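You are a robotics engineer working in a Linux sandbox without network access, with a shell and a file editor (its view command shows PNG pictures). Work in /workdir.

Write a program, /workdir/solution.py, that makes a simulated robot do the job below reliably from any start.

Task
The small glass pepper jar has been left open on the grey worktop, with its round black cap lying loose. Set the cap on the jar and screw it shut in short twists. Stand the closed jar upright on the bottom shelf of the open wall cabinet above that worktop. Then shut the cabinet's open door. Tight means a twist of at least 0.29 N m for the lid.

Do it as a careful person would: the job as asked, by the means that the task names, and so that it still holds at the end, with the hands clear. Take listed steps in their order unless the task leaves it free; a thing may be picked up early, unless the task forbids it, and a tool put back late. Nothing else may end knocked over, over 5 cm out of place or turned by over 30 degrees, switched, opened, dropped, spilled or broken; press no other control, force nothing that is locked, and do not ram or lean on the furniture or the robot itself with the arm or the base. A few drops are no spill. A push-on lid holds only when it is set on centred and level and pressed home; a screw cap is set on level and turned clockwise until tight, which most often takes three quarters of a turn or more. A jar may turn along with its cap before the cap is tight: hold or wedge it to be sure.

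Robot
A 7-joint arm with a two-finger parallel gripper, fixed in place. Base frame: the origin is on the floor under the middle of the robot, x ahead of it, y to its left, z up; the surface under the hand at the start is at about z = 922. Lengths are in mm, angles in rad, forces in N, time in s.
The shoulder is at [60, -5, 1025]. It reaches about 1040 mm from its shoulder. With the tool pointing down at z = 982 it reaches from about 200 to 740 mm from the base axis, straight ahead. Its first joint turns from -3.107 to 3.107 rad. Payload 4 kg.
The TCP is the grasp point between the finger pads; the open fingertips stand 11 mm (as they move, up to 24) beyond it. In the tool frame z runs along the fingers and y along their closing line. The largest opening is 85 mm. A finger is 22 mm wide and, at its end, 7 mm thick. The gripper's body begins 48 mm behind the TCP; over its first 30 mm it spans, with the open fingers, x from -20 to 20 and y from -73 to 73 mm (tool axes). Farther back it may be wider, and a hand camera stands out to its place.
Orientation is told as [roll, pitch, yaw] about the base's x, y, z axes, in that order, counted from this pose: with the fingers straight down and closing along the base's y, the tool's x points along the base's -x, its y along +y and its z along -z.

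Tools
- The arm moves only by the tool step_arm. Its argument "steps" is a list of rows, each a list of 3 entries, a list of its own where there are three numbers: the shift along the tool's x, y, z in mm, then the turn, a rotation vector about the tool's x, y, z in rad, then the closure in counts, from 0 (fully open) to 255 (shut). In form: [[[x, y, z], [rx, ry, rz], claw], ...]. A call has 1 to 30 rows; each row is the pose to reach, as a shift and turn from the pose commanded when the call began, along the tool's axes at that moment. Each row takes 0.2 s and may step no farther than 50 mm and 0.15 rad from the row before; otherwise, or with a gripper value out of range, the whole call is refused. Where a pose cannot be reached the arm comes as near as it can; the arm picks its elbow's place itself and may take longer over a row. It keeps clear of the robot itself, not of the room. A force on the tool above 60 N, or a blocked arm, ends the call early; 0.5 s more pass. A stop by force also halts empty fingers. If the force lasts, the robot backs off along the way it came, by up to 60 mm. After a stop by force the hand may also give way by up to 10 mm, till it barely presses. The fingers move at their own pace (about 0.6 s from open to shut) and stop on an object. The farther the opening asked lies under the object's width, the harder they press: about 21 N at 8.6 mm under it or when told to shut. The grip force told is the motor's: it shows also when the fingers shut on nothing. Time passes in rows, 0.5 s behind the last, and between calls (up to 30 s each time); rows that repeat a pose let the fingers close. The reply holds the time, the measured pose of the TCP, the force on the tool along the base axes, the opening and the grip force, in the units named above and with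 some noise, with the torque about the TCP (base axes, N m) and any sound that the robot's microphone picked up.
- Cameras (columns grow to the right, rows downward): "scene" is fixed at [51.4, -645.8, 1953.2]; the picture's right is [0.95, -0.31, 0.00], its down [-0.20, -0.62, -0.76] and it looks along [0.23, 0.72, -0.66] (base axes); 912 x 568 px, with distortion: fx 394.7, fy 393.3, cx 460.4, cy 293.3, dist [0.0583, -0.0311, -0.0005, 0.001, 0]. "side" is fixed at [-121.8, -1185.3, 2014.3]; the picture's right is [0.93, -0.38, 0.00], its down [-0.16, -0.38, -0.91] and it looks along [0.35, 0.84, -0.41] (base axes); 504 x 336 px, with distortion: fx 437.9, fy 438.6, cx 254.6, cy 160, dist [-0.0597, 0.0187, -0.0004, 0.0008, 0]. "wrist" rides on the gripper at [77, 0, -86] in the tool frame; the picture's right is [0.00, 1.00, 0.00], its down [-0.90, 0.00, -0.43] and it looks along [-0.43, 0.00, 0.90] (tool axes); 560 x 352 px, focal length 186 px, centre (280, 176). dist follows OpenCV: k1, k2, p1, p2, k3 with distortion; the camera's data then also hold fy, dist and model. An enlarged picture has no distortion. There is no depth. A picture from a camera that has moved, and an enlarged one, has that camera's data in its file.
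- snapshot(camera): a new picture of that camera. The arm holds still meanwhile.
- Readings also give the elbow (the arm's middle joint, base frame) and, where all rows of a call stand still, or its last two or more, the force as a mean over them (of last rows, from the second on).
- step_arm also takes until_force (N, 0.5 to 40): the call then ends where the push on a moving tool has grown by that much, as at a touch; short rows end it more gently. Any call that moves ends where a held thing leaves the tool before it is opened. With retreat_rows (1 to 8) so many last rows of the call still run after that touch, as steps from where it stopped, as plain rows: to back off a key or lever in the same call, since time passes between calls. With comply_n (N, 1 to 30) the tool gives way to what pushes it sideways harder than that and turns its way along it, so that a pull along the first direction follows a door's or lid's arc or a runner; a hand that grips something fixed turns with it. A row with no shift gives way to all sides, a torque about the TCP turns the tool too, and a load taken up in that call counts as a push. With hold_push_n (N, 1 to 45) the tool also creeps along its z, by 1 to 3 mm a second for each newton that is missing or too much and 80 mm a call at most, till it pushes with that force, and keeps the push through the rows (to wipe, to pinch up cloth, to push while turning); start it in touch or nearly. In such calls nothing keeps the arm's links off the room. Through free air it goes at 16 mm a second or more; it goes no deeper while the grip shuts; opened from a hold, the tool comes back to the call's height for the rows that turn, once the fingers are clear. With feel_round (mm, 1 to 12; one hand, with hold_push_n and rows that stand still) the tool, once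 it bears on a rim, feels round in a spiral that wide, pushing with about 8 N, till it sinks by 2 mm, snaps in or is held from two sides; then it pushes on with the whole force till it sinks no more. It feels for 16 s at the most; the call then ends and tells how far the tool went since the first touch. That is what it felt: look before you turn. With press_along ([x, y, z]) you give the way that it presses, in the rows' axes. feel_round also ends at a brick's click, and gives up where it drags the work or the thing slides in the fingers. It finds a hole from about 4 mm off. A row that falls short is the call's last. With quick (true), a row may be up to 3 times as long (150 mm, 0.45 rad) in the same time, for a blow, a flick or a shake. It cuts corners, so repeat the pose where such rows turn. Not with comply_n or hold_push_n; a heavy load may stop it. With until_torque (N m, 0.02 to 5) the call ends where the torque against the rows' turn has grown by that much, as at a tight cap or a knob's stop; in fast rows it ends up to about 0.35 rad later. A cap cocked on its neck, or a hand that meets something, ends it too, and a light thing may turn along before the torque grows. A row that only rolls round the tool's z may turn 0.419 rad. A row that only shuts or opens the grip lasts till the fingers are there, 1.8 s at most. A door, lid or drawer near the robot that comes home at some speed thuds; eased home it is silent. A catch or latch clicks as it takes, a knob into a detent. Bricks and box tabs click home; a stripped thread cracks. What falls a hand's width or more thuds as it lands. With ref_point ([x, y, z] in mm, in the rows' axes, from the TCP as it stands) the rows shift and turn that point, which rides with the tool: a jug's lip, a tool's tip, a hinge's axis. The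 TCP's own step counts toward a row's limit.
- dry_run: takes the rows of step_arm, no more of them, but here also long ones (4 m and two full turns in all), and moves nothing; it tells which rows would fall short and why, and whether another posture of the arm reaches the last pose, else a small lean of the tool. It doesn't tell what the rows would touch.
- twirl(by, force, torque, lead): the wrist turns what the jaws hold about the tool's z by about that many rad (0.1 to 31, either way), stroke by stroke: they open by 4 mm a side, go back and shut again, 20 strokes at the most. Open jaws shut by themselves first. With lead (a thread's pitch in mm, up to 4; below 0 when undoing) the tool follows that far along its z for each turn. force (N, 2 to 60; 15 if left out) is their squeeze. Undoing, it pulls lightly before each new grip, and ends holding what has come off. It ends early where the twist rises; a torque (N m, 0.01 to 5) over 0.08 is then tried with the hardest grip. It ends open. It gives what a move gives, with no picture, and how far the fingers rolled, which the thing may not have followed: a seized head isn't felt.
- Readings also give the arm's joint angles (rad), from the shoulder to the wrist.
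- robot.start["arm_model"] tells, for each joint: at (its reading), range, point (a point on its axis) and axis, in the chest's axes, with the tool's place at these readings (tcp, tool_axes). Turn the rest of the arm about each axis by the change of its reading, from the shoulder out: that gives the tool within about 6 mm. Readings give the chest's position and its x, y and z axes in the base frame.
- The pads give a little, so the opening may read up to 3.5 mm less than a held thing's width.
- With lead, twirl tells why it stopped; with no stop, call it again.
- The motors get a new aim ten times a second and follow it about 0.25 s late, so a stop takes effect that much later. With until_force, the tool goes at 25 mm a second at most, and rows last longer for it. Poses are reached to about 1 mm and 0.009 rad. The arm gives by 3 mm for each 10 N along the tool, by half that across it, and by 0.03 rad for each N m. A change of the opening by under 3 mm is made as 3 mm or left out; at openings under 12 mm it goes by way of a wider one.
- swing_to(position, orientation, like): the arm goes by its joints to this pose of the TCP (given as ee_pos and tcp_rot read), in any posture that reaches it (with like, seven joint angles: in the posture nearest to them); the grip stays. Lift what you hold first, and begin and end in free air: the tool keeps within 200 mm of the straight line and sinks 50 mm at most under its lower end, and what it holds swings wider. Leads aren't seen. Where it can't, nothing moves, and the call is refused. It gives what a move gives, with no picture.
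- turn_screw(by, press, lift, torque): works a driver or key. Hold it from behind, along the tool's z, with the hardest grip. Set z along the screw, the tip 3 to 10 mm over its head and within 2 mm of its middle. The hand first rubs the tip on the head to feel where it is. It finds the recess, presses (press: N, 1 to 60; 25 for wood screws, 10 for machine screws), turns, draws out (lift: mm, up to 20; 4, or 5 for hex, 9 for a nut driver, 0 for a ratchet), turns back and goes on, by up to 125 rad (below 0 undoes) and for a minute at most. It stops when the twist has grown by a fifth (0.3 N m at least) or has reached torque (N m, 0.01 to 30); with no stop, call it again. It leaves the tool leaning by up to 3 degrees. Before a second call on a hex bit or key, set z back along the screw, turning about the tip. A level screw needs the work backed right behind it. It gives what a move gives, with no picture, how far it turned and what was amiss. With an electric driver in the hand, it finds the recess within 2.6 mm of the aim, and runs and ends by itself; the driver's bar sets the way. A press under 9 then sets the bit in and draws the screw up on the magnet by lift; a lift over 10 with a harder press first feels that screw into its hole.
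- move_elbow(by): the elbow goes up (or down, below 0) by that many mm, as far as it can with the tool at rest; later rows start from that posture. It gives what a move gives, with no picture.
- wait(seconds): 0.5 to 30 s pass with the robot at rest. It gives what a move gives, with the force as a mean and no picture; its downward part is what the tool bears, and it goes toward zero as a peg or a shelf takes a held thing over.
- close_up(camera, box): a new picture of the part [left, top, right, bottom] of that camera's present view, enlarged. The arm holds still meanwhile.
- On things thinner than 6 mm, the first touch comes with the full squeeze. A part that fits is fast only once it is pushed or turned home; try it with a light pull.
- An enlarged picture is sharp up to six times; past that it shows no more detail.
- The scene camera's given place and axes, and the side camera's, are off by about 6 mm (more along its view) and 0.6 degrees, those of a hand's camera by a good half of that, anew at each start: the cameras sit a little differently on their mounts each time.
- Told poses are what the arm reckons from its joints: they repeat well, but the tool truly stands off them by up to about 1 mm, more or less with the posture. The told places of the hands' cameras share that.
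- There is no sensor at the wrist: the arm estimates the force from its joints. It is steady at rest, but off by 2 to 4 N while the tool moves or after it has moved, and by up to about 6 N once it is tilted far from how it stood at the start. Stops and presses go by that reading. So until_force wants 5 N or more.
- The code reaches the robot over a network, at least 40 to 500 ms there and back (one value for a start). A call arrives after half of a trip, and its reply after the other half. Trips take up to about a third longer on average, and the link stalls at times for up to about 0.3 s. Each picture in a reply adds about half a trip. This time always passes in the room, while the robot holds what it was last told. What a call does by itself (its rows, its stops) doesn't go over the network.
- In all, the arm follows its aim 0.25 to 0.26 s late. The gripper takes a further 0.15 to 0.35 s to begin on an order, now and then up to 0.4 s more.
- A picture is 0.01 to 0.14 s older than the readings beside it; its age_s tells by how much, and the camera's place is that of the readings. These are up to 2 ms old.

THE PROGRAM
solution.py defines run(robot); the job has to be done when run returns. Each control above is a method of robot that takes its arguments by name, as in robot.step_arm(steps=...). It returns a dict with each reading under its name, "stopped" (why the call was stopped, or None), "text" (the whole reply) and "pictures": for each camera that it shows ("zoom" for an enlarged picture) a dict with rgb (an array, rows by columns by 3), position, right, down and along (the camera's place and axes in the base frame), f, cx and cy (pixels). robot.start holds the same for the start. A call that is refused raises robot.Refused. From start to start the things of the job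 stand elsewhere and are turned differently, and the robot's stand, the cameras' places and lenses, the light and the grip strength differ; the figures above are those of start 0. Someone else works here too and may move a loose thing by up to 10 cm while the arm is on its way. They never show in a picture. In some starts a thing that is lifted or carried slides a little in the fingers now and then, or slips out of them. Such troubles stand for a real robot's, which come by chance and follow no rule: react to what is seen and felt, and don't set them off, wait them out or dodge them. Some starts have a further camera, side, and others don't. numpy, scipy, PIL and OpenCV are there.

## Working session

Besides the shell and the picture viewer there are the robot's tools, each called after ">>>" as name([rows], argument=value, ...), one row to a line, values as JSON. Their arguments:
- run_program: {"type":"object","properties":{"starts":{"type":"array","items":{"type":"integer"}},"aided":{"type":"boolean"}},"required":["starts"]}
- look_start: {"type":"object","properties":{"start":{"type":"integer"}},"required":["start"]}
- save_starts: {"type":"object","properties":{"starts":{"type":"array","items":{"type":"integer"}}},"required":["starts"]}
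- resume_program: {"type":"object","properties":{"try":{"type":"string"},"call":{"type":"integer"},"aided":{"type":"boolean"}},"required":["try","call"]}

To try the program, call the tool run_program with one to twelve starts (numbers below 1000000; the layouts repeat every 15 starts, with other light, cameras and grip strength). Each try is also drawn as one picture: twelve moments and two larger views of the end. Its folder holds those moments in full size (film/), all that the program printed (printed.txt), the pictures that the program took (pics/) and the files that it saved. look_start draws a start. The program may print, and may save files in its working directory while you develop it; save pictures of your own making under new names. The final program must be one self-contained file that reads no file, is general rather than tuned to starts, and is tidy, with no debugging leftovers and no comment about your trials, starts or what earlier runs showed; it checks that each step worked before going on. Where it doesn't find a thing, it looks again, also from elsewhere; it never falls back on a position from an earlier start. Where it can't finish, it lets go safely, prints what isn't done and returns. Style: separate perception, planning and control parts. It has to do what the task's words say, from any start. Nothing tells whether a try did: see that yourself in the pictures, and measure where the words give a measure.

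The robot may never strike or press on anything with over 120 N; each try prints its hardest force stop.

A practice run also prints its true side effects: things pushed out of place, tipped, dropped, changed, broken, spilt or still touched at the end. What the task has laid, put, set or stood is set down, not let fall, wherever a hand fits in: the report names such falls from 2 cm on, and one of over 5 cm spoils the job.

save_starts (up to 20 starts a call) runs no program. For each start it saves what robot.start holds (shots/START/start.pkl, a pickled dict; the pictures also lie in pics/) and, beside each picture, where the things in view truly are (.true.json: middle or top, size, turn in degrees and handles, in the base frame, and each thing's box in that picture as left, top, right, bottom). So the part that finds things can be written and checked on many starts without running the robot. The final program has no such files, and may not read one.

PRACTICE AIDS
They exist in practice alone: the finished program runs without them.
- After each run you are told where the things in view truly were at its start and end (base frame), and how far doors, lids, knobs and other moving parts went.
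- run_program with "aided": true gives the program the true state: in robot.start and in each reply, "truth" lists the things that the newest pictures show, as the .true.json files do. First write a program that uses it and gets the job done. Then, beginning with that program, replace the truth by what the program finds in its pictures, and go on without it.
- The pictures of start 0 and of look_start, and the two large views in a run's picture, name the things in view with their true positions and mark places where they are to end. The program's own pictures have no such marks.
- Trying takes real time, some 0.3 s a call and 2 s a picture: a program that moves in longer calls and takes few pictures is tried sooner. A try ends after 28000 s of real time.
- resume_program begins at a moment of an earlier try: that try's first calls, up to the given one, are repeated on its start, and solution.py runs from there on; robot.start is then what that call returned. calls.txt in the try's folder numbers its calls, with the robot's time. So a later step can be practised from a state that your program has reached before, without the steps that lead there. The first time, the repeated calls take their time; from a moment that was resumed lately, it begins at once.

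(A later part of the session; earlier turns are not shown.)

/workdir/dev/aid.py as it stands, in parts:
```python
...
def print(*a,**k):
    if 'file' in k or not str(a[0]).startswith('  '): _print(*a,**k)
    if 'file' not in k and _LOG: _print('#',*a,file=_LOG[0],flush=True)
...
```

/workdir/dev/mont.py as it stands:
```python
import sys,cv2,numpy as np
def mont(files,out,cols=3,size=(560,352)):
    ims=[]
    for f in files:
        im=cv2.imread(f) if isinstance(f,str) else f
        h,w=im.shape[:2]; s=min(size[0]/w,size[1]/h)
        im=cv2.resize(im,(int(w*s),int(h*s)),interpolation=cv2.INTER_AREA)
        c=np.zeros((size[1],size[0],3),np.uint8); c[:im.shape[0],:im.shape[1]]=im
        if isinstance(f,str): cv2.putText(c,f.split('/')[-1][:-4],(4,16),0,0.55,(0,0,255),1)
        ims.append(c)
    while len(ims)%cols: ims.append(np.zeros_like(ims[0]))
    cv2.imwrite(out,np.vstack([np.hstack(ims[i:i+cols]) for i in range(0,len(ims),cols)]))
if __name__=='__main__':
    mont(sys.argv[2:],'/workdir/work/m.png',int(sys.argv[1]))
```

>>> run_program(starts=[408,409,410,411,412,413,414,415], aided=true)

```text
start 408: the program ran to its end; ended at 370 s after 171 calls; force stops 0; side effects: none; picture: runs/054_start408/film.png
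truly, at the start (base frame, mm): spice jar middle [510.0, -523.0, 972.0], turned 37.0 degrees; near wall cabinet left door middle [555.0, -149.0, 1748.0], turned to 90.0 degrees (shut 0.0, open 100.0); range oven dial middle [561.0, -5.0, 852.0], turned to 0.0 degrees (shut 0.0, open 260.0); range front right knob middle [671.0, 105.0, 852.0], turned to 180.0 degrees (shut 180.0, open 0.0); screw organiser lid middle [833.0, 87.0, 982.0], turned to -0.0 degrees (shut 0.0, open 100.0); screw organiser middle [833.0, 87.0, 952.0], turned 46.0 degrees; range back right knob middle [782.0, 216.0, 852.0], turned to 180.0 degrees (shut 180.0, open 0.0)
truly, at the end (base frame, mm): spice jar middle [622.0, -615.0, 1432.0], turned 60.0 degrees; near wall cabinet bottom shelf top [488.0, -853.0, 1382.0], turned -135.0 degrees; near wall cabinet left door middle [555.0, -149.0, 1748.0], turned to 90.0 degrees (shut 0.0, open 100.0); lid middle [622.0, -615.0, 1477.0], turned 128.0 degrees; egg cup middle [599.0, -784.0, 1413.0], turned -114.0 degrees; tall glass middle [740.0, -723.0, 1457.0], turned -155.0 degrees; mug middle [828.0, -582.0, 1429.0], turned -133.0 degrees; mug middle [522.0, -917.0, 1429.0], turned -136.0 degrees
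truly, parts that move: near wall cabinet left door turns from 0 (shut) to 100 (open) degrees: 90 at the start, 90 to 90 on the way, 90 at the end; range oven dial turns from 0 (shut) to 260 (open) degrees: 0 at the start, 0 to 0 on the way, 0 at the end; range front right knob turns from 180 (shut) to 0 (open) degrees: 180 at the start, 180 to 180 on the way, 180 at the end; screw organiser lid turns from 0 (shut) to 100 (open) degrees: -0 at the start, -0 to -0 on the way, -0 at the end; range back right knob turns from 180 (shut) to 0 (open) degrees: 180 at the start, 180 to 180 on the way, 180 at the end; near base cabinet drawer slides from 0 (shut) to 360 (open) mm: 0 at the start, 0 to 0 on the way, 0 at the end; impact driver chuck turns from 0 (shut) to 360 (open) degrees: 0 at the start, 0 to 0 on the way, 0 at the end; impact driver trigger slides from 0 (shut) to 7 (open) mm: -0 at the start, -0 to -0 on the way, -0 at the end
topple toward -118.84781693285079
Trouble: the jar has moved
Trouble: what was held has slipped
['the door is not shut']

start 409: the program ran to its end; ended at 260 s after 130 calls; force stops 0; side effects: none; picture: runs/054_start409/film.png
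truly, at the start (base frame, mm): spice jar middle [571.0, -468.0, 972.0], turned 43.0 degrees; near wall cabinet left door middle [591.0, -43.0, 1748.0], turned to 90.0 degrees (shut 0.0, open 100.0); lid middle [424.0, -354.0, 931.0], turned -45.0 degrees; range oven dial middle [596.0, 101.0, 852.0], turned to 0.0 degrees (shut 0.0, open 260.0)
truly, at the end (base frame, mm): spice jar middle [659.0, -510.0, 1432.0], turned -90.0 degrees; near wall cabinet bottom shelf top [523.0, -747.0, 1382.0], turned -135.0 degrees; near wall cabinet left door middle [591.0, -43.0, 1748.0], turned to 90.0 degrees (shut 0.0, open 100.0); lid middle [659.0, -510.0, 1477.0], turned -31.0 degrees; egg cup middle [634.0, -678.0, 1413.0], turned -114.0 degrees; tall glass middle [775.0, -617.0, 1457.0], turned -155.0 degrees; mug middle [863.0, -476.0, 1429.0], turned -133.0 degrees; mug middle [558.0, -811.0, 1429.0], turned -136.0 degrees
truly, parts that move: near wall cabinet left door turns from 0 (shut) to 100 (open) degrees: 90 at the start, 90 to 90 on the way, 90 at the end; range oven dial turns from 0 (shut) to 260 (open) degrees: 0 at the start, 0 to 0 on the way, 0 at the end; near base cabinet drawer slides from 0 (shut) to 360 (open) mm: 0 at the start, 0 to 0 on the way, 0 at the end
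topple toward 69.98270211955055
['the door is not shut']

start 410: the program ran to its end; ended at 248 s after 130 calls; force stops 0; side effects: none; picture: runs/054_start410/film.png
truly, at the start (base frame, mm): spice jar middle [717.0, -228.0, 972.0], turned 119.0 degrees; near wall cabinet left door middle [448.0, 237.0, 1748.0], turned to 90.0 degrees (shut 0.0, open 100.0); lid middle [550.0, -100.0, 931.0], turned 0.0 degrees; near base cabinet drawer middle [612.0, -48.0, 772.0], slid to 0.0 (shut 0.0, open 360.0)
truly, at the end (base frame, mm): spice jar middle [827.0, -45.0, 1432.0], turned 146.0 degrees; near wall cabinet bottom shelf top [898.0, -308.0, 1382.0], turned -90.0 degrees; near wall cabinet left door middle [448.0, 237.0, 1748.0], turned to 90.0 degrees (shut 0.0, open 100.0); lid middle [827.0, -45.0, 1477.0], turned 163.0 degrees; egg cup middle [928.0, -181.0, 1413.0], turned -69.0 degrees; tall glass middle [984.0, -38.0, 1457.0], turned -110.0 degrees; mug middle [947.0, 124.0, 1429.0], turned -88.0 degrees; mug middle [968.0, -329.0, 1429.0], turned -91.0 degrees
truly, parts that move: near wall cabinet left door turns from 0 (shut) to 100 (open) degrees: 90 at the start, 90 to 90 on the way, 90 at the end; near base cabinet drawer slides from 0 (shut) to 360 (open) mm: 0 at the start, 0 to 0 on the way, 0 at the end; impact driver chuck turns from 0 (shut) to 360 (open) degrees: 0 at the start, 0 to 0 on the way, 0 at the end
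topple toward -0.16370222718023522
solution.py:1230: UserWarning: Gimbal lock detected. Setting third angle to zero since it is not possible to uniquely determine all angles.
  self.swing_part(posture)
['the door is not shut']

start 411: the program ran to its end; ended at 259 s after 132 calls; force stops 0; side effects: none; picture: runs/054_start411/film.png
truly, at the start (base frame, mm): spice jar middle [800.0, -206.0, 972.0], turned -114.0 degrees; near wall cabinet bottom shelf top [948.0, -358.0, 1382.0], turned -90.0 degrees; near wall cabinet left door middle [498.0, 187.0, 1748.0], turned to 90.0 degrees (shut 0.0, open 100.0); lid middle [600.0, -150.0, 931.0], turned 0.0 degrees; near base cabinet drawer middle [662.0, -98.0, 772.0], slid to 0.0 (shut 0.0, open 360.0)
truly, at the end (base frame, mm): spice jar middle [878.0, -92.0, 1432.0], turned -159.0 degrees; near wall cabinet bottom shelf top [948.0, -358.0, 1382.0], turned -90.0 degrees; near wall cabinet left door middle [498.0, 187.0, 1748.0], turned to 90.0 degrees (shut 0.0, open 100.0); lid middle [878.0, -92.0, 1477.0], turned 97.0 degrees; egg cup middle [978.0, -231.0, 1413.0], turned -69.0 degrees; tall glass middle [1034.0, -88.0, 1457.0], turned -110.0 degrees; mug middle [997.0, 74.0, 1429.0], turned -88.0 degrees; mug middle [1018.0, -379.0, 1429.0], turned -91.0 degrees
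truly, parts that move: near wall cabinet left door turns from 0 (shut) to 100 (open) degrees: 90 at the start, 90 to 90 on the way, 90 at the end; near base cabinet drawer slides from 0 (shut) to 360 (open) mm: 0 at the start, 0 to 0 on the way, 0 at the end; impact driver chuck turns from 0 (shut) to 360 (open) degrees: 0 at the start, 0 to 0 on the way, 0 at the end
topple toward -40.10704565915762
solution.py:1230: UserWarning: Gimbal lock detected. Setting third angle to zero since it is not possible to uniquely determine all angles.
  self.swing_part(posture)
['the door is not shut']

start 412: the program ran to its end; ended at 250 s after 128 calls; force stops 0; side effects: none; picture: runs/054_start412/film.png
truly, at the start (base frame, mm): spice jar middle [578.0, -199.0, 972.0], turned 141.0 degrees; near wall cabinet left door middle [448.0, 237.0, 1748.0], turned to 90.0 degrees (shut 0.0, open 100.0); lid middle [550.0, -100.0, 931.0], turned 0.0 degrees; near base cabinet drawer middle [612.0, -48.0, 772.0], slid to 0.0 (shut 0.0, open 360.0)
truly, at the end (base frame, mm): spice jar middle [826.0, -43.0, 1432.0], turned 176.0 degrees; near wall cabinet bottom shelf top [898.0, -308.0, 1382.0], turned -90.0 degrees; near wall cabinet left door middle [448.0, 237.0, 1748.0], turned to 90.0 degrees (shut 0.0, open 100.0); lid middle [826.0, -43.0, 1477.0], turned 166.0 degrees; egg cup middle [928.0, -181.0, 1413.0], turned -69.0 degrees; tall glass middle [984.0, -38.0, 1457.0], turned -110.0 degrees; mug middle [947.0, 124.0, 1429.0], turned -88.0 degrees; mug middle [968.0, -329.0, 1429.0], turned -91.0 degrees
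truly, parts that move: near wall cabinet left door turns from 0 (shut) to 100 (open) degrees: 90 at the start, 90 to 90 on the way, 90 at the end; near base cabinet drawer slides from 0 (shut) to 360 (open) mm: 0 at the start, 0 to 0 on the way, 0 at the end
topple toward -0.40925556795058804
['the door is not shut']

start 413: the program ran to its end; ended at 271 s after 127 calls; force stops 0; side effects: none; picture: runs/054_start413/film.png
truly, at the start (base frame, mm): spice jar middle [689.0, -47.0, 972.0], turned -90.0 degrees; near wall cabinet bottom shelf top [898.0, -208.0, 1382.0], turned -90.0 degrees; near wall cabinet left door middle [448.0, 337.0, 1748.0], turned to 90.0 degrees (shut 0.0, open 100.0); lid middle [550.0, 0.0, 931.0], turned 0.0 degrees; near base cabinet drawer middle [612.0, 52.0, 772.0], slid to 0.0 (shut 0.0, open 360.0)
truly, at the end (base frame, mm): spice jar middle [829.0, 56.0, 1432.0], turned 90.0 degrees; near wall cabinet bottom shelf top [898.0, -208.0, 1382.0], turned -90.0 degrees; near wall cabinet left door middle [448.0, 337.0, 1748.0], turned to 90.0 degrees (shut 0.0, open 100.0); lid middle [829.0, 56.0, 1477.0], turned -40.0 degrees; egg cup middle [928.0, -81.0, 1413.0], turned -69.0 degrees; tall glass middle [984.0, 62.0, 1457.0], turned -110.0 degrees; mug middle [947.0, 224.0, 1429.0], turned -88.0 degrees; mug middle [968.0, -229.0, 1429.0], turned -91.0 degrees
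truly, parts that move: near wall cabinet left door turns from 0 (shut) to 100 (open) degrees: 90 at the start, 90 to 90 on the way, 90 at the end; near base cabinet drawer slides from 0 (shut) to 360 (open) mm: 0 at the start, 0 to 0 on the way, 0 at the end; impact driver chuck turns from 0 (shut) to 360 (open) degrees: 0 at the start, 0 to 0 on the way, 0 at the end
topple toward 74.4026622534169
['the door is not shut']

start 414: the program ran to its end; ended at 451 s after 230 calls; force stops 0; side effects: spice jar/cap on the floor; spice jar broken; spilled 37 ml or g; something was spilt; picture: runs/054_start414/film.png
truly, at the start (base frame, mm): spice jar middle [787.0, -158.0, 972.0], turned -120.0 degrees; near wall cabinet left door middle [448.0, 237.0, 1748.0], turned to 90.0 degrees (shut 0.0, open 100.0); lid middle [550.0, -100.0, 931.0], turned 0.0 degrees; near base cabinet drawer middle [612.0, -48.0, 772.0], slid to 0.0 (shut 0.0, open 360.0)
truly, at the end (base frame, mm): spice jar middle [29565.0, 6028.0, -59978.0], turned 87.0 degrees; near wall cabinet left door middle [448.0, 237.0, 1748.0], turned to 90.0 degrees (shut 0.0, open 100.0); range oven dial middle [350.0, 343.0, 852.0], turned to 0.0 degrees (shut 0.0, open 260.0)
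truly, parts that move: near wall cabinet left door turns from 0 (shut) to 100 (open) degrees: 90 at the start, 90 to 90 on the way, 90 at the end; near base cabinet drawer slides from 0 (shut) to 360 (open) mm: 0 at the start, 0 to 0 on the way, 0 at the end; range oven dial turns from 0 (shut) to 260 (open) degrees: 0 at the start, 0 to 0 on the way, 0 at the end
topple toward 74.32081113982679
Trouble: stopped in row 7: the held thing left the tool; the commanded pose is now the measured one
Trouble: the jar was not found
Trouble: the jar was not found
Trouble: the jar was not found
Trouble: the jar was not found
Trouble: the jar was not found
['the jar is not on the shelf', 'the door is not shut']

start 415: the program ran to its end; ended at 162 s after 82 calls; force stops 0; side effects: none; picture: runs/054_start415/film.png
truly, at the start (base frame, mm): spice jar middle [590.0, -315.0, 972.0], turned 143.0 degrees; near wall cabinet left door middle [448.0, 237.0, 1748.0], turned to 90.0 degrees (shut 0.0, open 100.0); lid middle [550.0, -100.0, 931.0], turned 0.0 degrees; near base cabinet drawer middle [612.0, -48.0, 772.0], slid to 0.0 (shut 0.0, open 360.0)
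truly, at the end (base frame, mm): spice jar middle [590.0, -315.0, 972.0], turned 143.0 degrees; near wall cabinet left door middle [448.0, 237.0, 1748.0], turned to 90.0 degrees (shut 0.0, open 100.0); lid middle [550.0, -100.0, 931.0], turned 0.0 degrees; near base cabinet drawer middle [612.0, -48.0, 772.0], slid to 0.0 (shut 0.0, open 360.0)
truly, parts that move: near wall cabinet left door turns from 0 (shut) to 100 (open) degrees: 90 at the start, 90 to 90 on the way, 90 at the end; near base cabinet drawer slides from 0 (shut) to 360 (open) mm: 0 at the start, 0 to 0 on the way, 0 at the end
Trouble: the jar is not in sight
Trouble: the jar is not in sight
Trouble: the jar is not in sight
Trouble: the jar is not in sight
Trouble: the jar is not in sight
Trouble: the jar is not in sight
['the cap is not on the jar', 'the cap has not been felt to bear 0.29 N m', 'the jar is not on the shelf', 'the door is not shut']
```

```bash
cd /workdir; sed -n 1,45p runs/054_start415/log.txt | cut -c1-200; ls runs/054_start415/pics | head -20
```

```text
1 next_step/find_kitchen/move t 1.4 p [486.6, -108.7, 1129.0] F [0.0, 0.0, 0.0] M [0.01, 0.01, 0.02] w 85.2 0.1 q [ 0.05  0.31  0.46  1.24 -0.14  1.62 -2.76]  mean force: [-0.01, 0.0, -0.01]
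2 find_kitchen/look/look snapshot wrist ('spice jar', [590.0, -315.0, 972.0], 143.0, 0) ('lid', [550.0, -100.0, 931.0], 0.0, 0) 90.0
3 find_kitchen/find_kitchen/look_from_afar snapshot scene ('spice jar', [590.0, -315.0, 972.0], 143.0, 0) ('lid', [550.0, -100.0, 931.0], 0.0, 0) 90.0
4 find_kitchen/find_kitchen/look_from_afar snapshot side ('spice jar', [590.0, -315.0, 972.0], 143.0, 0) ('lid', [550.0, -100.0, 931.0], 0.0, 0) 90.0
#   kitchen [732.77 261.94  -0.01] 106.80701199043833
5 swing/swing_part/swing t 11.5 p [463.3, -140.7, 1090.2] F [-0.2, 0.3, -0.7] M [-0.06, 0.07, 0.22] w 85.2 0.0 q [-0.53  0.34 -0.22  1.31  0.01  1.57 -2.07] want [-0.53  0.34 -0.22  1.31  0.    1.57 -
6 swing/swing_part/swing t 14.5 p [437.0, -163.9, 1097.6] F [0.3, 0.3, -1.1] M [-0.01, 0.09, 0.1] w 85.2 0.1 q [-1.07  0.35 -0.81  1.39  0.12  1.51 -1.34] want [-1.11  0.37 -0.89  1.39  0.14  1.51 -1.
7 swing/swing_part/swing t 17.4 p [406.8, -180.4, 1147.8] F [0.4, 0.6, -1.6] M [-0.15, 0.09, 0.07] w 85.2 0.1 q [-1.69  0.36 -1.51  1.46  0.24  1.45 -0.63] want [-1.7   0.4  -1.56  1.46  0.29  1.46 -0
8 swing/swing_part/swing t 20.1 p [395.4, -166.3, 1199.4] F [0.4, 1.1, -2.4] M [-0.15, -0.17, -0.05] w 85.2 0.1 q [-2.22  0.59 -2.25  1.71  0.47  1.18 -0.02] want [-2.22  0.58 -2.24  1.71  0.46  1.18 
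#   begin [-2.22  0.58 -2.24  1.71  0.46  1.18 -0.01] [-2.22  0.59 -2.25  1.71  0.47  1.18 -0.02] 1
9 survey/look/look snapshot wrist ('spice jar', [590.0, -315.0, 972.0], 143.0, 0) ('lid', [550.0, -100.0, 931.0], 0.0, 0) 90.0
10 survey/refine_door/look_from_afar snapshot scene ('spice jar', [590.0, -315.0, 972.0], 143.0, 0) ('lid', [550.0, -100.0, 931.0], 0.0, 0) 90.0
11 survey/refine_door/look_from_afar snapshot side ('spice jar', [590.0, -315.0, 972.0], 143.0, 0) ('lid', [550.0, -100.0, 931.0], 0.0, 0) 90.0
#   door 89.0
#     spot 2 0.89
#     spot 1 0.99
#   survey [ 582.36 -309.19] [ 545.85 -100.93] [733.26 235.74   0.  ] -0.007142857142857141 0
12 swing/swing_part/swing t 30.1 p [489.3, -277.9, 1116.0] F [-1.0, 0.3, 1.0] M [0.01, -0.01, 0.23] w 85.2 0.0 q [-1.54  0.3  -1.45  1.84  1.06  0.9  -0.88] want [-1.55  0.35 -1.51  1.83  1.11  0.95 -
13 swing/swing_part/swing t 33.4 p [538.0, -248.8, 1104.4] F [0.3, 0.1, -1.2] M [-0.23, 0.01, 0.17] w 85.2 0.0 q [-0.64  0.18 -0.55  1.87  1.11  0.76 -1.51] want [-0.68  0.19 -0.59  1.87  1.12  0.78 -
#   begin [-0.68  0.19 -0.59  1.87  1.12  0.78 -1.52] [-0.64  0.18 -0.55  1.87  1.11  0.76 -1.51] 0
14 take_jar/look/look snapshot wrist ('spice jar', [590.0, -315.0, 972.0], 143.0, 0) ('lid', [550.0, -100.0, 931.0], 0.0, 0) 90.0
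#     spot 2 0.71
15 bring_jar/take_jar/move t 35.2 p [537.9, -248.5, 1008.4] F [-0.7, 0.3, 0.0] M [-0.26, -0.04, 0.25] w 85.2 0.1 q [-0.53  0.32 -0.45  2.05  1.51  0.71 -1.99]  
16 follow_jar/look/look snapshot wrist ('spice jar', [590.0, -315.0, 972.0], 143.0, 0) ('lid', [550.0, -100.0, 931.0], 0.0, 0) 90.0
#     spot 2 0.54
#     spot 2 0.55
# Trouble: the jar is not in sight
17 next_step/withdraw/grip t 38.0 p [537.9, -248.6, 1009.2] F [-0.8, 0.2, 0.1] M [-0.27, -0.05, 0.22] w 85.2 0.0 q [-0.53  0.32 -0.45  2.05  1.51  0.71 -1.99]  mean force: [-0.76, 0.19, 0.1]
18 next_step/withdraw/move t 39.7 p [503.6, -202.0, 1067.9] F [1.1, 1.0, 0.3] M [-0.21, 0.21, 0.02] w 85.2 0.1 q [-0.51  0.13 -0.52  2.05  1.22  0.78 -1.76]  
19 next_step/withdraw/move t 41.0 p [503.9, -202.1, 1107.3] F [-0.5, 0.0, -0.6] M [-0.21, -0.08, 0.22] w 85.2 0.1 q [-0.53  0.07 -0.52  1.96  1.06  0.81 -1.56]  
20 swing/swing_part/swing t 45.8 p [514.5, -174.6, 1082.3] F [0.8, 0.7, 0.0] M [-0.14, 0.2, 0.09] w 85.2 0.0 q [-1.05  0.19 -1.07  1.85  0.83  0.86 -1.08] want [-1.11  0.21 -1.15  1.85  0.87  0.88 -1.
21 swing/swing_part/swing t 48.4 p [509.1, -147.2, 1144.7] F [1.5, 0.9, -1.7] M [-0.19, 0.17, -0.03] w 85.2 0.0 q [-1.69  0.34 -1.77  1.74  0.67  0.94 -0.65] want [-1.68  0.35 -1.77  1.73  0.68  0.96 
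22 swing/swing_part/swing t 51.3 p [394.5, -192.2, 1200.3] F [-0.3, 1.1, -1.6] M [-0.06, 0.0, 0.04] w 85.2 0.0 q [-2.18  0.62 -2.19  1.68  0.49  1.2   0.03] want [-2.18  0.61 -2.18  1.68  0.49  1.2   
#   begin [-2.18  0.61 -2.18  1.68  0.49  1.2   0.03] [-2.18  0.62 -2.19  1.68  0.49  1.2   0.03] 2
23 survey/look/look snapshot wrist ('spice jar', [590.0, -315.0, 972.0], 143.0, 0) ('lid', [550.0, -100.0, 931.0], 0.0, 0) 90.0
24 survey/refine_door/look_from_afar snapshot scene ('spice jar', [590.0, -315.0, 972.0], 143.0, 0) ('lid', [550.0, -100.0, 931.0], 0.0, 0) 90.0
25 survey/refine_door/look_from_afar snapshot side ('spice jar', [590.0, -315.0, 972.0], 143.0, 0) ('lid', [550.0, -100.0, 931.0], 0.0, 0) 90.0
#   door 89.0
#     spot 2 0.88
#     spot 1 0.99
#   survey [ 582.41 -311.1 ] [ 545.91 -100.84] [733.32 235.83   0.  ] -0.007142857142857141 0
26 swing/swing_part/swing t 60.8 p [443.9, -266.8, 1086.9] F [1.0, -0.2, -0.9] M [-0.13, 0.22, 0.12] w 85.2 0.0 q [-1.59  0.32 -1.45  1.78  0.79  1.03 -0.68] want [-1.6   0.36 -1.49  1.78  0.84  1.06 
27 swing/swing_part/swing t 64.1 p [537.4, -250.4, 1104.0] F [-0.1, -2.3, 0.1] M [0.08, 0.17, 0.32] w 85.2 0.0 q [-0.64  0.18 -0.54  1.87  1.11  0.77 -1.51] want [-0.68  0.19 -0.59  1.86  1.12  0.77 -
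#   begin [-0.68  0.19 -0.59  1.86  1.12  0.77 -1.52] [-0.64  0.18 -0.54  1.87  1.11  0.77 -1.51] 0
28 take_jar/look/look snapshot wrist ('spice jar', [590.0, -315.0, 972.0], 143.0, 0) ('lid', [550.0, -100.0, 931.0], 0.0, 0) 90.0
000_scene.json
000_scene.png
000_side.json
000_side.png
000_wrist.json
000_wrist.png
002_wrist.json
002_wrist.png
003_scene.json
003_scene.png
004_side.json
004_side.png
011_wrist.json
011_wrist.png
012_scene.json
012_scene.png
013_side.json
013_side.png
017_wrist.json
017_wrist.png
```

```bash
cd /workdir; r=runs/054_start414; n=$(grep -n "Trouble" $r/log.txt | head -1 | cut -d: -f1); sed -n "$((n-26)),$((n+6))p" $r/log.txt | cut -c1-220; echo; r=runs/054_start408; for n in $(grep -n "Trouble" $r/log.txt | cut -d: -f1); do sed -n "$((n-12)),$((n+2))p" $r/log.txt | cut -c1-200; echo; done
```

```text
74 follow_jar/look/look snapshot wrist ('spice jar', [565.0, -236.0, 972.0], 159.0, 0) ('lid', [565.0, -236.0, 1017.0], 47.0, 0) 90.0
#     spot 2 0.77
75 follow_jar/locate_jar/look_closer close_up wrist ('spice jar', [565.0, -236.0, 972.0], 159.0, 0) ('lid', [565.0, -236.0, 1017.0], 47.0, 0) 90.0
#   jar [ 566.42 -236.23  922.  ] 0.81
# topple toward 74.32081113982679
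76 _run/grip t 131.7 p [565.4, -234.3, 1099.5] F [-1.5, -0.5, -1.3] M [0.16, -0.24, 0.03] w 0.0 30.6 q [-0.44  0.62  0.01  0.81 -0.01  1.71  0.56]  mean force: [-1.44, -0.63, -1.29]
77 _run/move t 132.7 p [553.8, -279.9, 1107.4] F [-1.4, 0.4, -2.5] M [-0.17, -0.3, -0.08] w 0.0 30.5 q [-0.51  0.66  0.02  0.72 -0.02  1.76  0.59]  
78 _run/move t 133.9 p [554.5, -279.7, 1030.0] F [0.9, -0.1, -0.2] M [0.08, 0.11, 0.22] w 0.0 30.9 q [-0.51  0.65  0.02  0.99 -0.02  1.51  0.59]  
79 _run/move t 135.9 p [570.8, -221.2, 1030.5] F [-0.3, 0.2, -1.4] M [-0.02, -0.11, 0.23] w 0.0 30.8 q [-0.41  0.61  0.01  1.05 -0.01  1.48  0.48]  
80 _run/move t 137.2 p [570.4, -221.3, 1107.0] F [0.3, -1.7, -2.4] M [0.26, 0.05, -0.14] w 0.0 30.2 q [-0.4   0.63  0.02  0.78 -0.01  1.74  0.48]  
81 _run/grip t 139.0 p [570.3, -221.4, 1106.9] F [-0.1, -1.7, -1.9] M [0.29, -0.01, -0.16] w 85.3 0.1 q [-0.4   0.63  0.02  0.78 -0.01  1.74  0.48]  mean force: [0.0, -1.74, -1.88]
82 swing/swing_part/swing t 142.4 p [391.1, -192.0, 1199.6] F [0.1, 2.2, 0.2] M [-0.15, -0.14, -0.1] w 85.3 0.1 q [ 0.34 -0.35  0.83  1.72 -0.04  1.11  0.53] want [ 0.33 -0.35  0.82  1.72 -0.05  1.11  0.54] 
#   begin [ 0.33 -0.35  0.82  1.72 -0.05  1.11  0.54] [ 0.34 -0.35  0.83  1.72 -0.04  1.11  0.53] 0
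83 survey/look/look snapshot wrist ('spice jar', [454.0, -148.0, 944.0], 170.0, 90) ('lid', [462.0, -104.0, 944.0], -10.0, 90) 90.0
84 next_step/survey/move t 144.2 p [391.2, -62.7, 1199.8] F [-0.4, -0.3, 1.5] M [0.09, -0.09, 0.21] w 85.3 0.1 q [ 0.18 -0.4   0.3   1.84  0.05  1.07  0.12]  
85 survey/look/look snapshot wrist ('spice jar', [454.0, -148.0, 944.0], 170.0, 90) ('lid', [462.0, -104.0, 944.0], -10.0, 90) 90.0
#   closed [ 439.03 -156.61  922.  ] 0.44 [ 456.64 -144.99  922.  ] 1.3962634015954636 0.69
#   survey [ 456.64 -144.99] None [724.61 248.99   0.  ] -0.0014285714285714284 4
86 swing/swing_part/swing t 153.3 p [402.4, -108.0, 1068.8] F [-0.2, -1.1, -1.4] M [0.05, -0.06, -0.17] w 85.3 0.0 q [-0.09  0.12  0.01  1.68  0.26  1.36  1.44] want [-0.1   0.12 -0.01  1.68  0.26  1.36  1.43] 
#   begin [-0.1   0.12 -0.01  1.68  0.26  1.36  1.43] [-0.09  0.12  0.01  1.68  0.26  1.36  1.44] 0
87 stand_jar_up/look/look snapshot wrist ('spice jar', [454.0, -148.0, 944.0], 170.0, 90) ('lid', [462.0, -104.0, 944.0], -10.0, 90) 90.0
#   lying [ 455.64 -146.99  922.  ] 80.0 0.89
88 next_step/stand_jar_up/move t 156.9 p [458.5, -129.9, 998.2] F [-1.9, -2.3, -0.6] M [0.44, -0.48, 0.13] w 85.3 0.0 q [-0.12  0.31  0.02  1.68  0.27  1.18  1.43]  
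89 next_step/stand_jar_up/move t 158.5 p [459.2, -129.5, 949.0] F [-1.0, 0.5, -0.4] M [0.0, -0.06, 0.03] w 85.3 0.1 q [-0.12  0.37  0.02  1.77  0.28  1.03  1.39]  
90 stand_jar_up/grasp/grip t 161.0 p [459.3, -129.5, 949.1] F [-0.9, 0.3, -0.4] M [0.03, -0.07, 0.03] w 41.1 38.1 q [-0.12  0.36  0.02  1.77  0.28  1.03  1.39]  mean force: [-0.99, 0.42, -0.32]
91 stand_jar_up/carry/move t 162.9 p [402.3, -110.3, 1067.3] F [1.0, -0.9, -1.2] M [0.17, -0.07, 0.02] w 3.1 2.7 q [-0.1   0.13  0.    1.69  0.26  1.36  1.44]  stopped in row 7: the held thing left the tool; the commande
# Trouble: stopped in row 7: the held thing left the tool; the commanded pose is now the measured one
92 next_step/withdraw/grip t 164.7 p [402.3, -110.2, 1067.4] F [0.9, -1.0, -0.9] M [0.19, -0.1, 0.03] w 85.3 0.1 q [-0.1   0.13  0.    1.68  0.26  1.36  1.44]  mean force: [0.74, -0.93, -0.85] heard: crash, thud
93 next_step/withdraw/move t 166.5 p [405.7, -92.1, 1150.1] F [0.2, -1.4, -1.8] M [0.28, 0.07, -0.16] w 85.3 0.1 q [-0.07  0.11 -0.02  1.44  0.25  1.63  1.45]  
94 next_step/withdraw/move t 167.3 p [405.6, -92.4, 1149.8] F [0.2, -1.5, -1.8] M [0.3, 0.05, -0.15] w 85.3 0.1 q [-0.07  0.11 -0.02  1.44  0.25  1.63  1.45]  
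95 swing/swing_part/swing t 170.3 p [389.0, -180.7, 1200.7] F [-1.6, 1.6, -1.4] M [0.06, -0.43, -0.17] w 85.3 0.0 q [-0.06 -0.27  0.59  1.73 -0.25  1.14  0.7 ] want [-0.05 -0.27  0.59  1.73 -0.24  1.14  0.7 ] 
#   begin [-0.05 -0.27  0.59  1.73 -0.24  1.14  0.7 ] [-0.06 -0.27  0.59  1.73 -0.25  1.14  0.7 ] 0
96 survey/look/look snapshot wrist ('spice jar', [29565.0, 6028.0, -59978.0], 87.0, 63) 90.0

90 swing/swing_part/swing t 177.3 p [209.3, -408.4, 1199.8] F [2.3, -1.4, 0.6] M [0.27, 0.29, 0.09] w 84.8 0.0 q [ 0.09 -0.39  1.09  1.65  0.2   1.07  0.25] want [ 0.1  -0.4   1.09  1.65  0.21  1.08  
#   begin [ 0.1  -0.4   1.09  1.65  0.21  1.08  0.25] [ 0.09 -0.39  1.09  1.65  0.2   1.07  0.25] -1
91 survey/look/look snapshot wrist ('spice jar', [215.0, -580.0, 944.0], -33.0, 90) ('lid', [190.0, -618.0, 944.0], -33.0, 90) 90.0
92 next_step/survey/move t 179.3 p [300.5, -315.4, 1199.9] F [1.9, -1.4, -0.3] M [0.18, 0.21, 0.06] w 84.8 0.1 q [-0.09 -0.33  0.61  1.76  0.25  1.03 -0.1 ]  
93 survey/look/look snapshot wrist ('spice jar', [215.0, -580.0, 944.0], -33.0, 90) ('lid', [190.0, -618.0, 944.0], -33.0, 90) 90.0
#   closed [ 214.19 -549.38  922.  ] 0.52 [ 213.22 -573.22  922.  ] 1.0471975511965976 0.75
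#   survey [ 213.22 -573.22] None [ 752.68 -336.07    0.  ] -0.7871428571428574 4
94 swing/swing_part/swing t 187.5 p [278.2, -402.3, 1169.8] F [1.8, -2.3, 1.4] M [0.38, 0.28, -0.01] w 84.8 0.2 q [-0.52  0.03  0.42  1.54  0.23  1.16  1.05] want [-0.64  0.03  0.3   1.54  0.23  1.16 
95 swing/swing_part/swing t 191.6 p [200.8, -501.6, 1069.1] F [2.8, -2.3, 1.1] M [0.43, 0.5, 0.0] w 84.8 0.0 q [-1.18  0.39  0.01  1.33  0.2   1.28  2.19] want [-1.19  0.39 -0.01  1.33  0.21  1.28  2.
#   begin [-1.19  0.39 -0.01  1.33  0.21  1.28  2.18] [-1.18  0.39  0.01  1.33  0.2   1.28  2.19] 0
96 stand_jar_up/look/look snapshot wrist ('spice jar', [215.0, -580.0, 944.0], -33.0, 90) ('lid', [190.0, -618.0, 944.0], -33.0, 90) 90.0
#   lying [ 213.29 -579.17  922.  ] 235.00000000000003 0.9
# Trouble: the jar has moved
97 next_step/withdraw/grip t 194.8 p [201.0, -501.5, 1069.2] F [2.8, -2.3, 1.1] M [0.43, 0.52, -0.02] w 84.8 0.1 q [-1.18  0.39  0.01  1.33  0.2   1.28  2.19]  mean force: [2.8, -2.29, 1.14]
98 next_step/withdraw/move t 196.7 p [210.1, -485.0, 1151.9] F [1.9, -1.6, -0.1] M [0.25, 0.29, -0.18] w 84.8 0.0 q [-1.15  0.35  0.01  1.11  0.2   1.52  2.21]  

133 swing/swing_part/swing t 291.4 p [133.8, -491.3, 1104.2] F [5.0, -0.1, -1.3] M [-0.11, 0.19, -0.33] w 84.8 0.0 q [-1.53  0.43  0.7   2.21 -1.74  1.6   2.52] want [-1.53  0.44  0.7   2.22 -1.74  1.
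#   begin [-1.53  0.44  0.7   2.22 -1.74  1.61  2.53] [-1.53  0.43  0.7   2.21 -1.74  1.6   2.52] 0
134 take_jar/look/look snapshot wrist ('spice jar', [194.0, -543.0, 972.0], 67.0, 0) ('lid', [194.0, -543.0, 1017.0], 136.0, 0) 90.0
#     spot 2 0.92
135 shelve_jar/take_jar/move t 293.2 p [132.9, -490.9, 1009.0] F [4.5, -0.9, -1.5] M [-0.06, -0.02, -0.15] w 84.8 0.1 q [-1.62  0.72  0.63  2.29 -1.82  1.76  2.83]  
136 follow_jar/look/look snapshot wrist ('spice jar', [194.0, -543.0, 972.0], 67.0, 0) ('lid', [194.0, -543.0, 1017.0], 136.0, 0) 90.0
#     spot 2 0.83
137 follow_jar/locate_jar/look_closer close_up wrist ('spice jar', [194.0, -543.0, 972.0], 67.0, 0) ('lid', [194.0, -543.0, 1017.0], 136.0, 0) 90.0
#   jar [ 189.75 -538.04  922.  ] 0.57
138 shelve_jar/take_jar/move t 295.7 p [189.7, -537.8, 983.9] F [4.8, 0.7, -1.6] M [-0.24, 0.01, -0.38] w 84.8 0.1 q [-1.47  0.79  0.54  2.22 -2.04  1.67  2.79]  
139 take_jar/grasp/grip t 298.1 p [189.9, -538.1, 984.1] F [4.8, 0.4, -1.8] M [-0.27, -0.04, -0.35] w 42.0 25.6 q [-1.47  0.79  0.54  2.22 -2.05  1.67  2.79]  mean force: [4.79, 0.34, -1.7]
140 shelve_jar/carry/move t 300.1 p [188.9, -541.1, 1043.7] F [5.2, -1.0, -2.5] M [0.02, 0.1, -0.24] w 38.8 24.8 q [-1.43  0.62  0.59  2.19 -1.98  1.56  2.63]  
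# Trouble: what was held has slipped
141 withdraw/set_down/feel t 301.8 p [189.7, -540.8, 1035.8] F [4.2, -1.4, 0.0] M [0.2, 0.21, -0.07] w 38.8 25.0 q [-1.44  0.65  0.58  2.2  -2.    1.58  2.66]  stopped in row 5: the force on the tool 
142 withdraw/set_down/feel t 303.1 p [189.4, -540.7, 1035.8] F [4.4, -0.9, 0.3] M [0.19, 0.18, -0.13] w 38.8 24.9 q [-1.44  0.65  0.58  2.2  -2.    1.59  2.66]  stopped in row 3: the force on the tool
```

```bash
cd /workdir; ls runs/054_start415/pics | grep wrist.png | head -8; python3 -c "
from PIL import Image
import glob
fs=sorted(glob.glob('runs/054_start415/pics/*wrist.png'))[2:5]
ims=[Image.open(f) for f in fs]
W=Image.new('RGB',(1120,352+704))
W.paste(ims[0],(0,0));W.paste(ims[1],(560,0));W.paste(ims[2].resize((1120,704),Image.LANCZOS),(0,352));W.save('/tmp/m.png')"; cat dev/lib.py dev/data.py dev/logs.py | head -90
```

```text
000_wrist.png
002_wrist.png
011_wrist.png
017_wrist.png
020_wrist.png
029_wrist.png
035_wrist.png
038_wrist.png
import sys; sys.path.insert(0,'/workdir/dev')
import glob,time
for _f in sorted(glob.glob('/workdir/src/p[0-9]*.py')): exec(compile(open(_f).read(),_f,'exec'))
import data
from mont import mont
np.set_printoptions(suppress=True,precision=2,linewidth=160)
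import pickle,json,glob,os,numpy as np
def starts(): return sorted(int(os.path.basename(d)) for d in glob.glob('/workdir/shots/*'))
def load(s): return pickle.load(open(f'/workdir/shots/{s}/start.pkl','rb'))
def truth(s):
    seen={}
    for f in glob.glob(f'/workdir/shots/{s}/pics/*.true.json'):
        for t in json.load(open(f))['things']: seen[t['name']]=t
    return seen
def frame(s):
    d=truth(s)['near wall cabinet left door']; p=np.array(d['pivot']); v=p[:2]-np.array(d['centre'][:2])
    yaw=np.arctan2(v[1],v[0])-np.arctan2(9,277)
    return p[0],p[1],round(yaw/np.pi*36)*np.pi/36
def K2B(fr,P):
    P=np.asarray(P,float); c,s=np.cos(fr[2]),np.sin(fr[2])
    return np.stack([fr[0]+c*P[...,0]-s*P[...,1],fr[1]+s*P[...,0]+c*P[...,1],P[...,2]],-1)
def B2K(fr,P):
    P=np.asarray(P,float); c,s=np.cos(fr[2]),np.sin(fr[2]); x=P[...,0]-fr[0]; y=P[...,1]-fr[1]
    return np.stack([c*x+s*y,-s*x+c*y,P[...,2]],-1)
def proj(c,P):
    d=np.asarray(P,float)-c['position']; z=d@np.array(c['along']); x=d@np.array(c['right'])/z; y=d@np.array(c['down'])/z
    if 'dist' in c:
        k1,k2,p1,p2,k3=c['dist']; r=x*x+y*y; g=1+r*(k1+r*(k2+r*k3))
        x,y=x*g+2*p1*x*y+p2*(r+2*x*x),y*g+p1*(r+2*y*y)+2*p2*x*y
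    return np.stack([c['f']*x+c['cx'],c.get('fy',c['f'])*y+c['cy']],-1)
def ray(c,uv):
    import cv2
    K=np.array([[c['f'],0,c['cx']],[0,c.get('fy',c['f']),c['cy']],[0,0,1]])
    n=cv2.undistortPoints(np.array(uv,float).reshape(-1,1,2),K,np.array(c.get('dist',[0]*5),float)).reshape(-1,2)
    return n[:,:1]*c['right']+n[:,1:]*c['down']+c['along']
def onz(c,uv,z):
    d=ray(c,uv); return c['position']+d*((z-c['position'][2])/d[:,2:])
import re,numpy as np
def parse(run):
    out=[]
    for l in open(f'/workdir/runs/{run}/log.txt'):
        w=l.split(); r={'n':int(w[0]),'who':w[1],'line':l}
        m=re.search(r' q \[([^]]*)\]',l)
        if m: r['q']=np.array(m.group(1).split(),float); r['t']=float(w[3])
        m=re.search(r'want \[([^]]*)\]',l)
        if m: r['want']=np.array(m.group(1).split(),float)
        for k in 'pFM':
            m=re.search(' '+k+r' \[([^]]*)\]',l)
            if m: r[k]=np.array(m.group(1).split(','),float)
        out.append(r)
    return out
```

View /tmp/m.png

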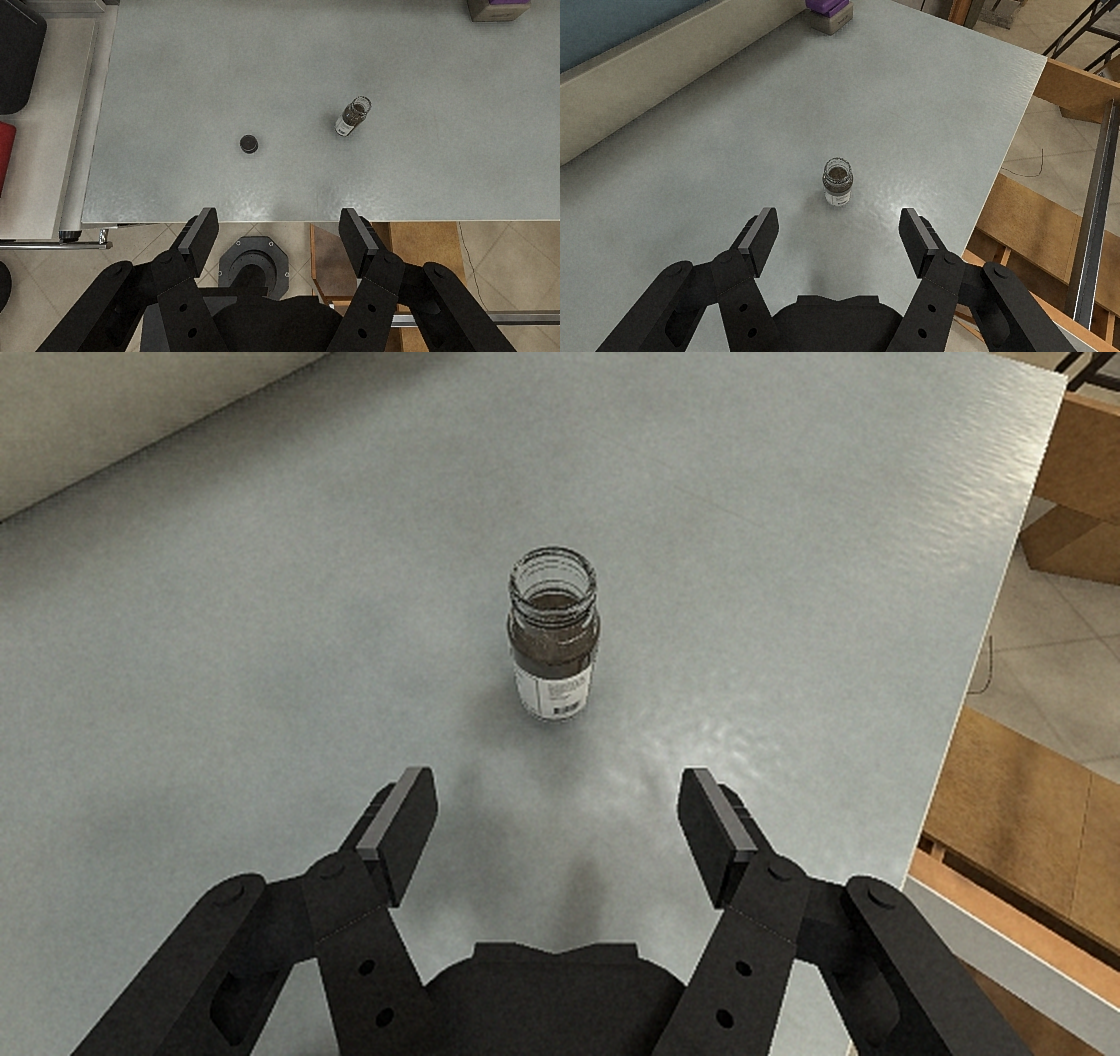

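```bash
cd /workdir; cat runs/054_start415/pics/020_wrist.json; echo; head -24 runs/054_start415/calls.txt | cut -c1-150; python3 - <<'E'
import glob,re,collections
S=collections.defaultdict(list)
for f in sorted(glob.glob('/workdir/runs/0[3-5]*/log.txt')):
    who=None
    for l in open(f):
        if not l.startswith('#'): who=l.split()[1]; prevcalls=l
        m=re.match(r'#\s+spot (\d) (\S+)',l)
        if m: S[(who,m[1])].append((float(m[2]),f.split('/')[-2]))
        m=re.match(r'#\s+jar \[.*\] (\S+)',l)
        if m: S[('fit','')].append((float(m[1]),f.split('/')[-2]))
        m=re.match(r'#\s+cap \[.*\] (\S+)',l)
        if m: S[('capfit','')].append((float(m[1]),f.split('/')[-2]))
        m=re.match(r'#\s+on shelf (\S+)',l)
        if m: S[('shelf','')].append((round(float(m[1]),2),f.split('/')[-2]))
        m=re.match(r'#\s+kitchen \[.*\] (\S+)',l)
        if m: S[('kitchen','')].append((round(float(m[1])),f.split('/')[-2]))
        m=re.match(r'#\s+handle (\S+)',l)
        if m: S[('handle','')].append((round(float(m[1]),2),f.split('/')[-2]))
for k,v in S.items():
    v.sort(); print(k,len(v),'median',v[len(v)//2][0],[(a,b[:3]+b[9:]) for a,b in v[:16]])
E
```

```text
{"position": [527.7, -236.1, 1121.5], "right": [-0.8032, -0.5957, -0.0003], "down": [-0.5423, 0.7315, -0.4133], "along": [0.2465, -0.3318, -0.9106], "f": 185.5, "cx": 280.0, "cy": 176.0, "age_s": 0.04}
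1 1.4 s step_arm
2 1.6 s snapshot
3 1.9 s snapshot
4 2.2 s snapshot
5 11.5 s swing_to
6 14.5 s swing_to
7 17.4 s swing_to
8 20.1 s swing_to
9 20.4 s snapshot
10 20.7 s snapshot
11 21.1 s snapshot
12 30.1 s swing_to
13 33.4 s swing_to
14 33.6 s snapshot
15 35.2 s step_arm
16 35.4 s snapshot
17 38.0 s step_arm
18 39.7 s step_arm
19 41.0 s step_arm
20 45.8 s swing_to
21 48.4 s swing_to
22 51.3 s swing_to
23 51.5 s snapshot
24 51.9 s snapshotTraceback (most recent call last):
  File "<stdin>", line 6, in <module>
IndexError: list index out of range
```

```bash
cd /workdir; cat > /tmp/sc.py <<'E'
import glob,re,collections,sys
S=collections.defaultdict(list)
for f in sorted(glob.glob('/workdir/runs/%s*/log.txt'%sys.argv[1])):
    who=None
    for l in open(f):
        if not l.startswith('#') and len(l.split())>1: who=l.split()[1]
        m=re.match(r'#\s+spot (\d) ([\d.]+)',l)
        if m: S[(who,m[1])].append((float(m[2]),f.split('/')[-2]))
        m=re.match(r'#\s+jar \[.*\] ([\d.]+)',l)
        if m: S[('fit','')].append((float(m[1]),f.split('/')[-2]))
        m=re.match(r'#\s+cap \[.*\] ([\d.]+)',l)
        if m: S[('capfit','')].append((float(m[1]),f.split('/')[-2]))
        m=re.match(r'#\s+on shelf ([\d.]+)',l)
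        if m: S[('shelf','')].append((round(float(m[1]),2),f.split('/')[-2]))
        m=re.match(r'#\s+kitchen \[.*\] ([\d.]+)',l)
        if m: S[('kitchen','')].append((round(float(m[1])),f.split('/')[-2]))
        m=re.match(r'#\s+handle ([\d.]+)',l)
        if m: S[('handle','')].append((round(float(m[1]),2),f.split('/')[-2]))
for k,v in S.items():
    v=sorted(set(v)); print(k,len(v),'median',v[len(v)//2][0],' '.join('%s:%s_%s'%(a,b[:3],b[9:]) for a,b in v[:14]))
E
python3 /tmp/sc.py '0[3-5]'
```

```text
('survey/look/look', '2') 17 median 0.79 0.54:030_107 0.55:030_107 0.56:030_107 0.57:030_107 0.63:030_107 0.64:030_107 0.65:030_107 0.77:030_107 0.79:030_113 0.81:030_106 0.84:030_109 0.84:030_111 0.84:030_112 0.86:030_111
('survey/look/look', '1') 8 median 0.99 0.99:030_106 0.99:030_107 0.99:030_109 0.99:030_110 0.99:030_112 0.99:030_113 1.0:030_111 1.0:030_114
('follow_jar/look/look', '2') 211 median 0.8 0.22:034_300 0.35:030_107 0.36:030_107 0.38:030_107 0.44:030_107 0.45:030_107 0.46:030_107 0.52:034_300 0.54:054_415 0.55:054_415 0.56:054_415 0.57:054_415 0.58:054_415 0.6:054_415
('fit', '') 217 median 0.78 0.52:054_408 0.55:053_407 0.56:054_409 0.57:054_408 0.58:053_407 0.59:030_107 0.59:030_114 0.6:043_309 0.61:034_314 0.61:043_307 0.62:030_106 0.62:030_107 0.62:030_110 0.62:043_307
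('take_cap/look/look', '1') 113 median 0.98 0.77:053_406 0.88:054_414 0.9:034_313 0.92:034_312 0.92:053_402 0.93:034_300 0.93:053_407 0.94:030_107 0.94:030_113 0.94:053_402 0.95:030_113 0.95:034_310 0.95:043_308 0.95:054_409
('capfit', '') 97 median 0.97 0.94:034_300 0.95:030_111 0.95:030_113 0.95:034_310 0.95:053_406 0.95:054_408 0.95:054_414 0.96:030_106 0.96:030_111 0.96:030_112 0.96:030_113 0.96:030_114 0.96:034_310 0.96:034_312
('held_cap/held/look_closer', '2') 8 median 0.77 0.7:030_110 0.73:030_113 0.74:030_107 0.74:030_111 0.77:030_106 0.77:030_112 0.78:030_109 0.78:030_114
('shelf', '') 36 median 0.81 0.75:054_408 0.76:030_109 0.77:034_313 0.78:043_301 0.78:043_308 0.78:053_405 0.78:054_409 0.78:054_413 0.79:043_302 0.79:043_306 0.79:043_309 0.79:043_311 0.79:053_406 0.8:030_113
('handle', '') 30 median 0.8 0.7:053_401 0.71:043_304 0.72:030_112 0.73:034_314 0.74:030_111 0.75:053_400 0.75:053_404 0.76:053_407 0.77:043_307 0.77:053_405 0.78:043_301 0.78:043_308 0.78:053_402 0.79:034_312
('kitchen', '') 33 median 128 89:053_405 102:043_302 107:054_415 109:053_400 111:054_411 114:054_412 114:054_413 116:043_301 117:034_312 117:043_307 122:034_311 122:034_314 122:043_311 124:034_313
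('survey/refine_door/look_from_afar', '2') 35 median 0.86 0.77:043_302 0.77:053_403 0.8:034_314 0.8:053_407 0.8:054_412 0.81:054_411 0.82:034_313 0.82:053_401 0.82:053_406 0.83:053_404 0.84:034_300 0.84:043_308 0.84:053_405 0.85:043_301
('survey/refine_door/look_from_afar', '1') 33 median 0.99 0.99:034_300 0.99:034_310 0.99:034_311 0.99:034_312 0.99:034_313 0.99:034_314 0.99:043_301 0.99:043_302 0.99:043_303 0.99:043_304 0.99:043_305 0.99:043_306 0.99:043_307 0.99:043_308
('take_jar/look/look', '2') 74 median 0.88 0.67:054_415 0.71:054_415 0.74:054_415 0.75:034_312 0.75:054_415 0.77:053_402 0.77:054_415 0.78:034_310 0.78:054_410 0.79:053_406 0.79:054_415 0.8:053_403 0.8:054_409 0.81:043_305
('set_cap_on/cap_in_hand/look_closer', '2') 32 median 0.78 0.64:054_408 0.67:053_407 0.7:034_312 0.7:053_402 0.7:053_404 0.71:043_302 0.71:053_406 0.71:054_410 0.72:053_403 0.74:043_307 0.74:053_401 0.75:043_305 0.75:054_413 0.76:034_313
```

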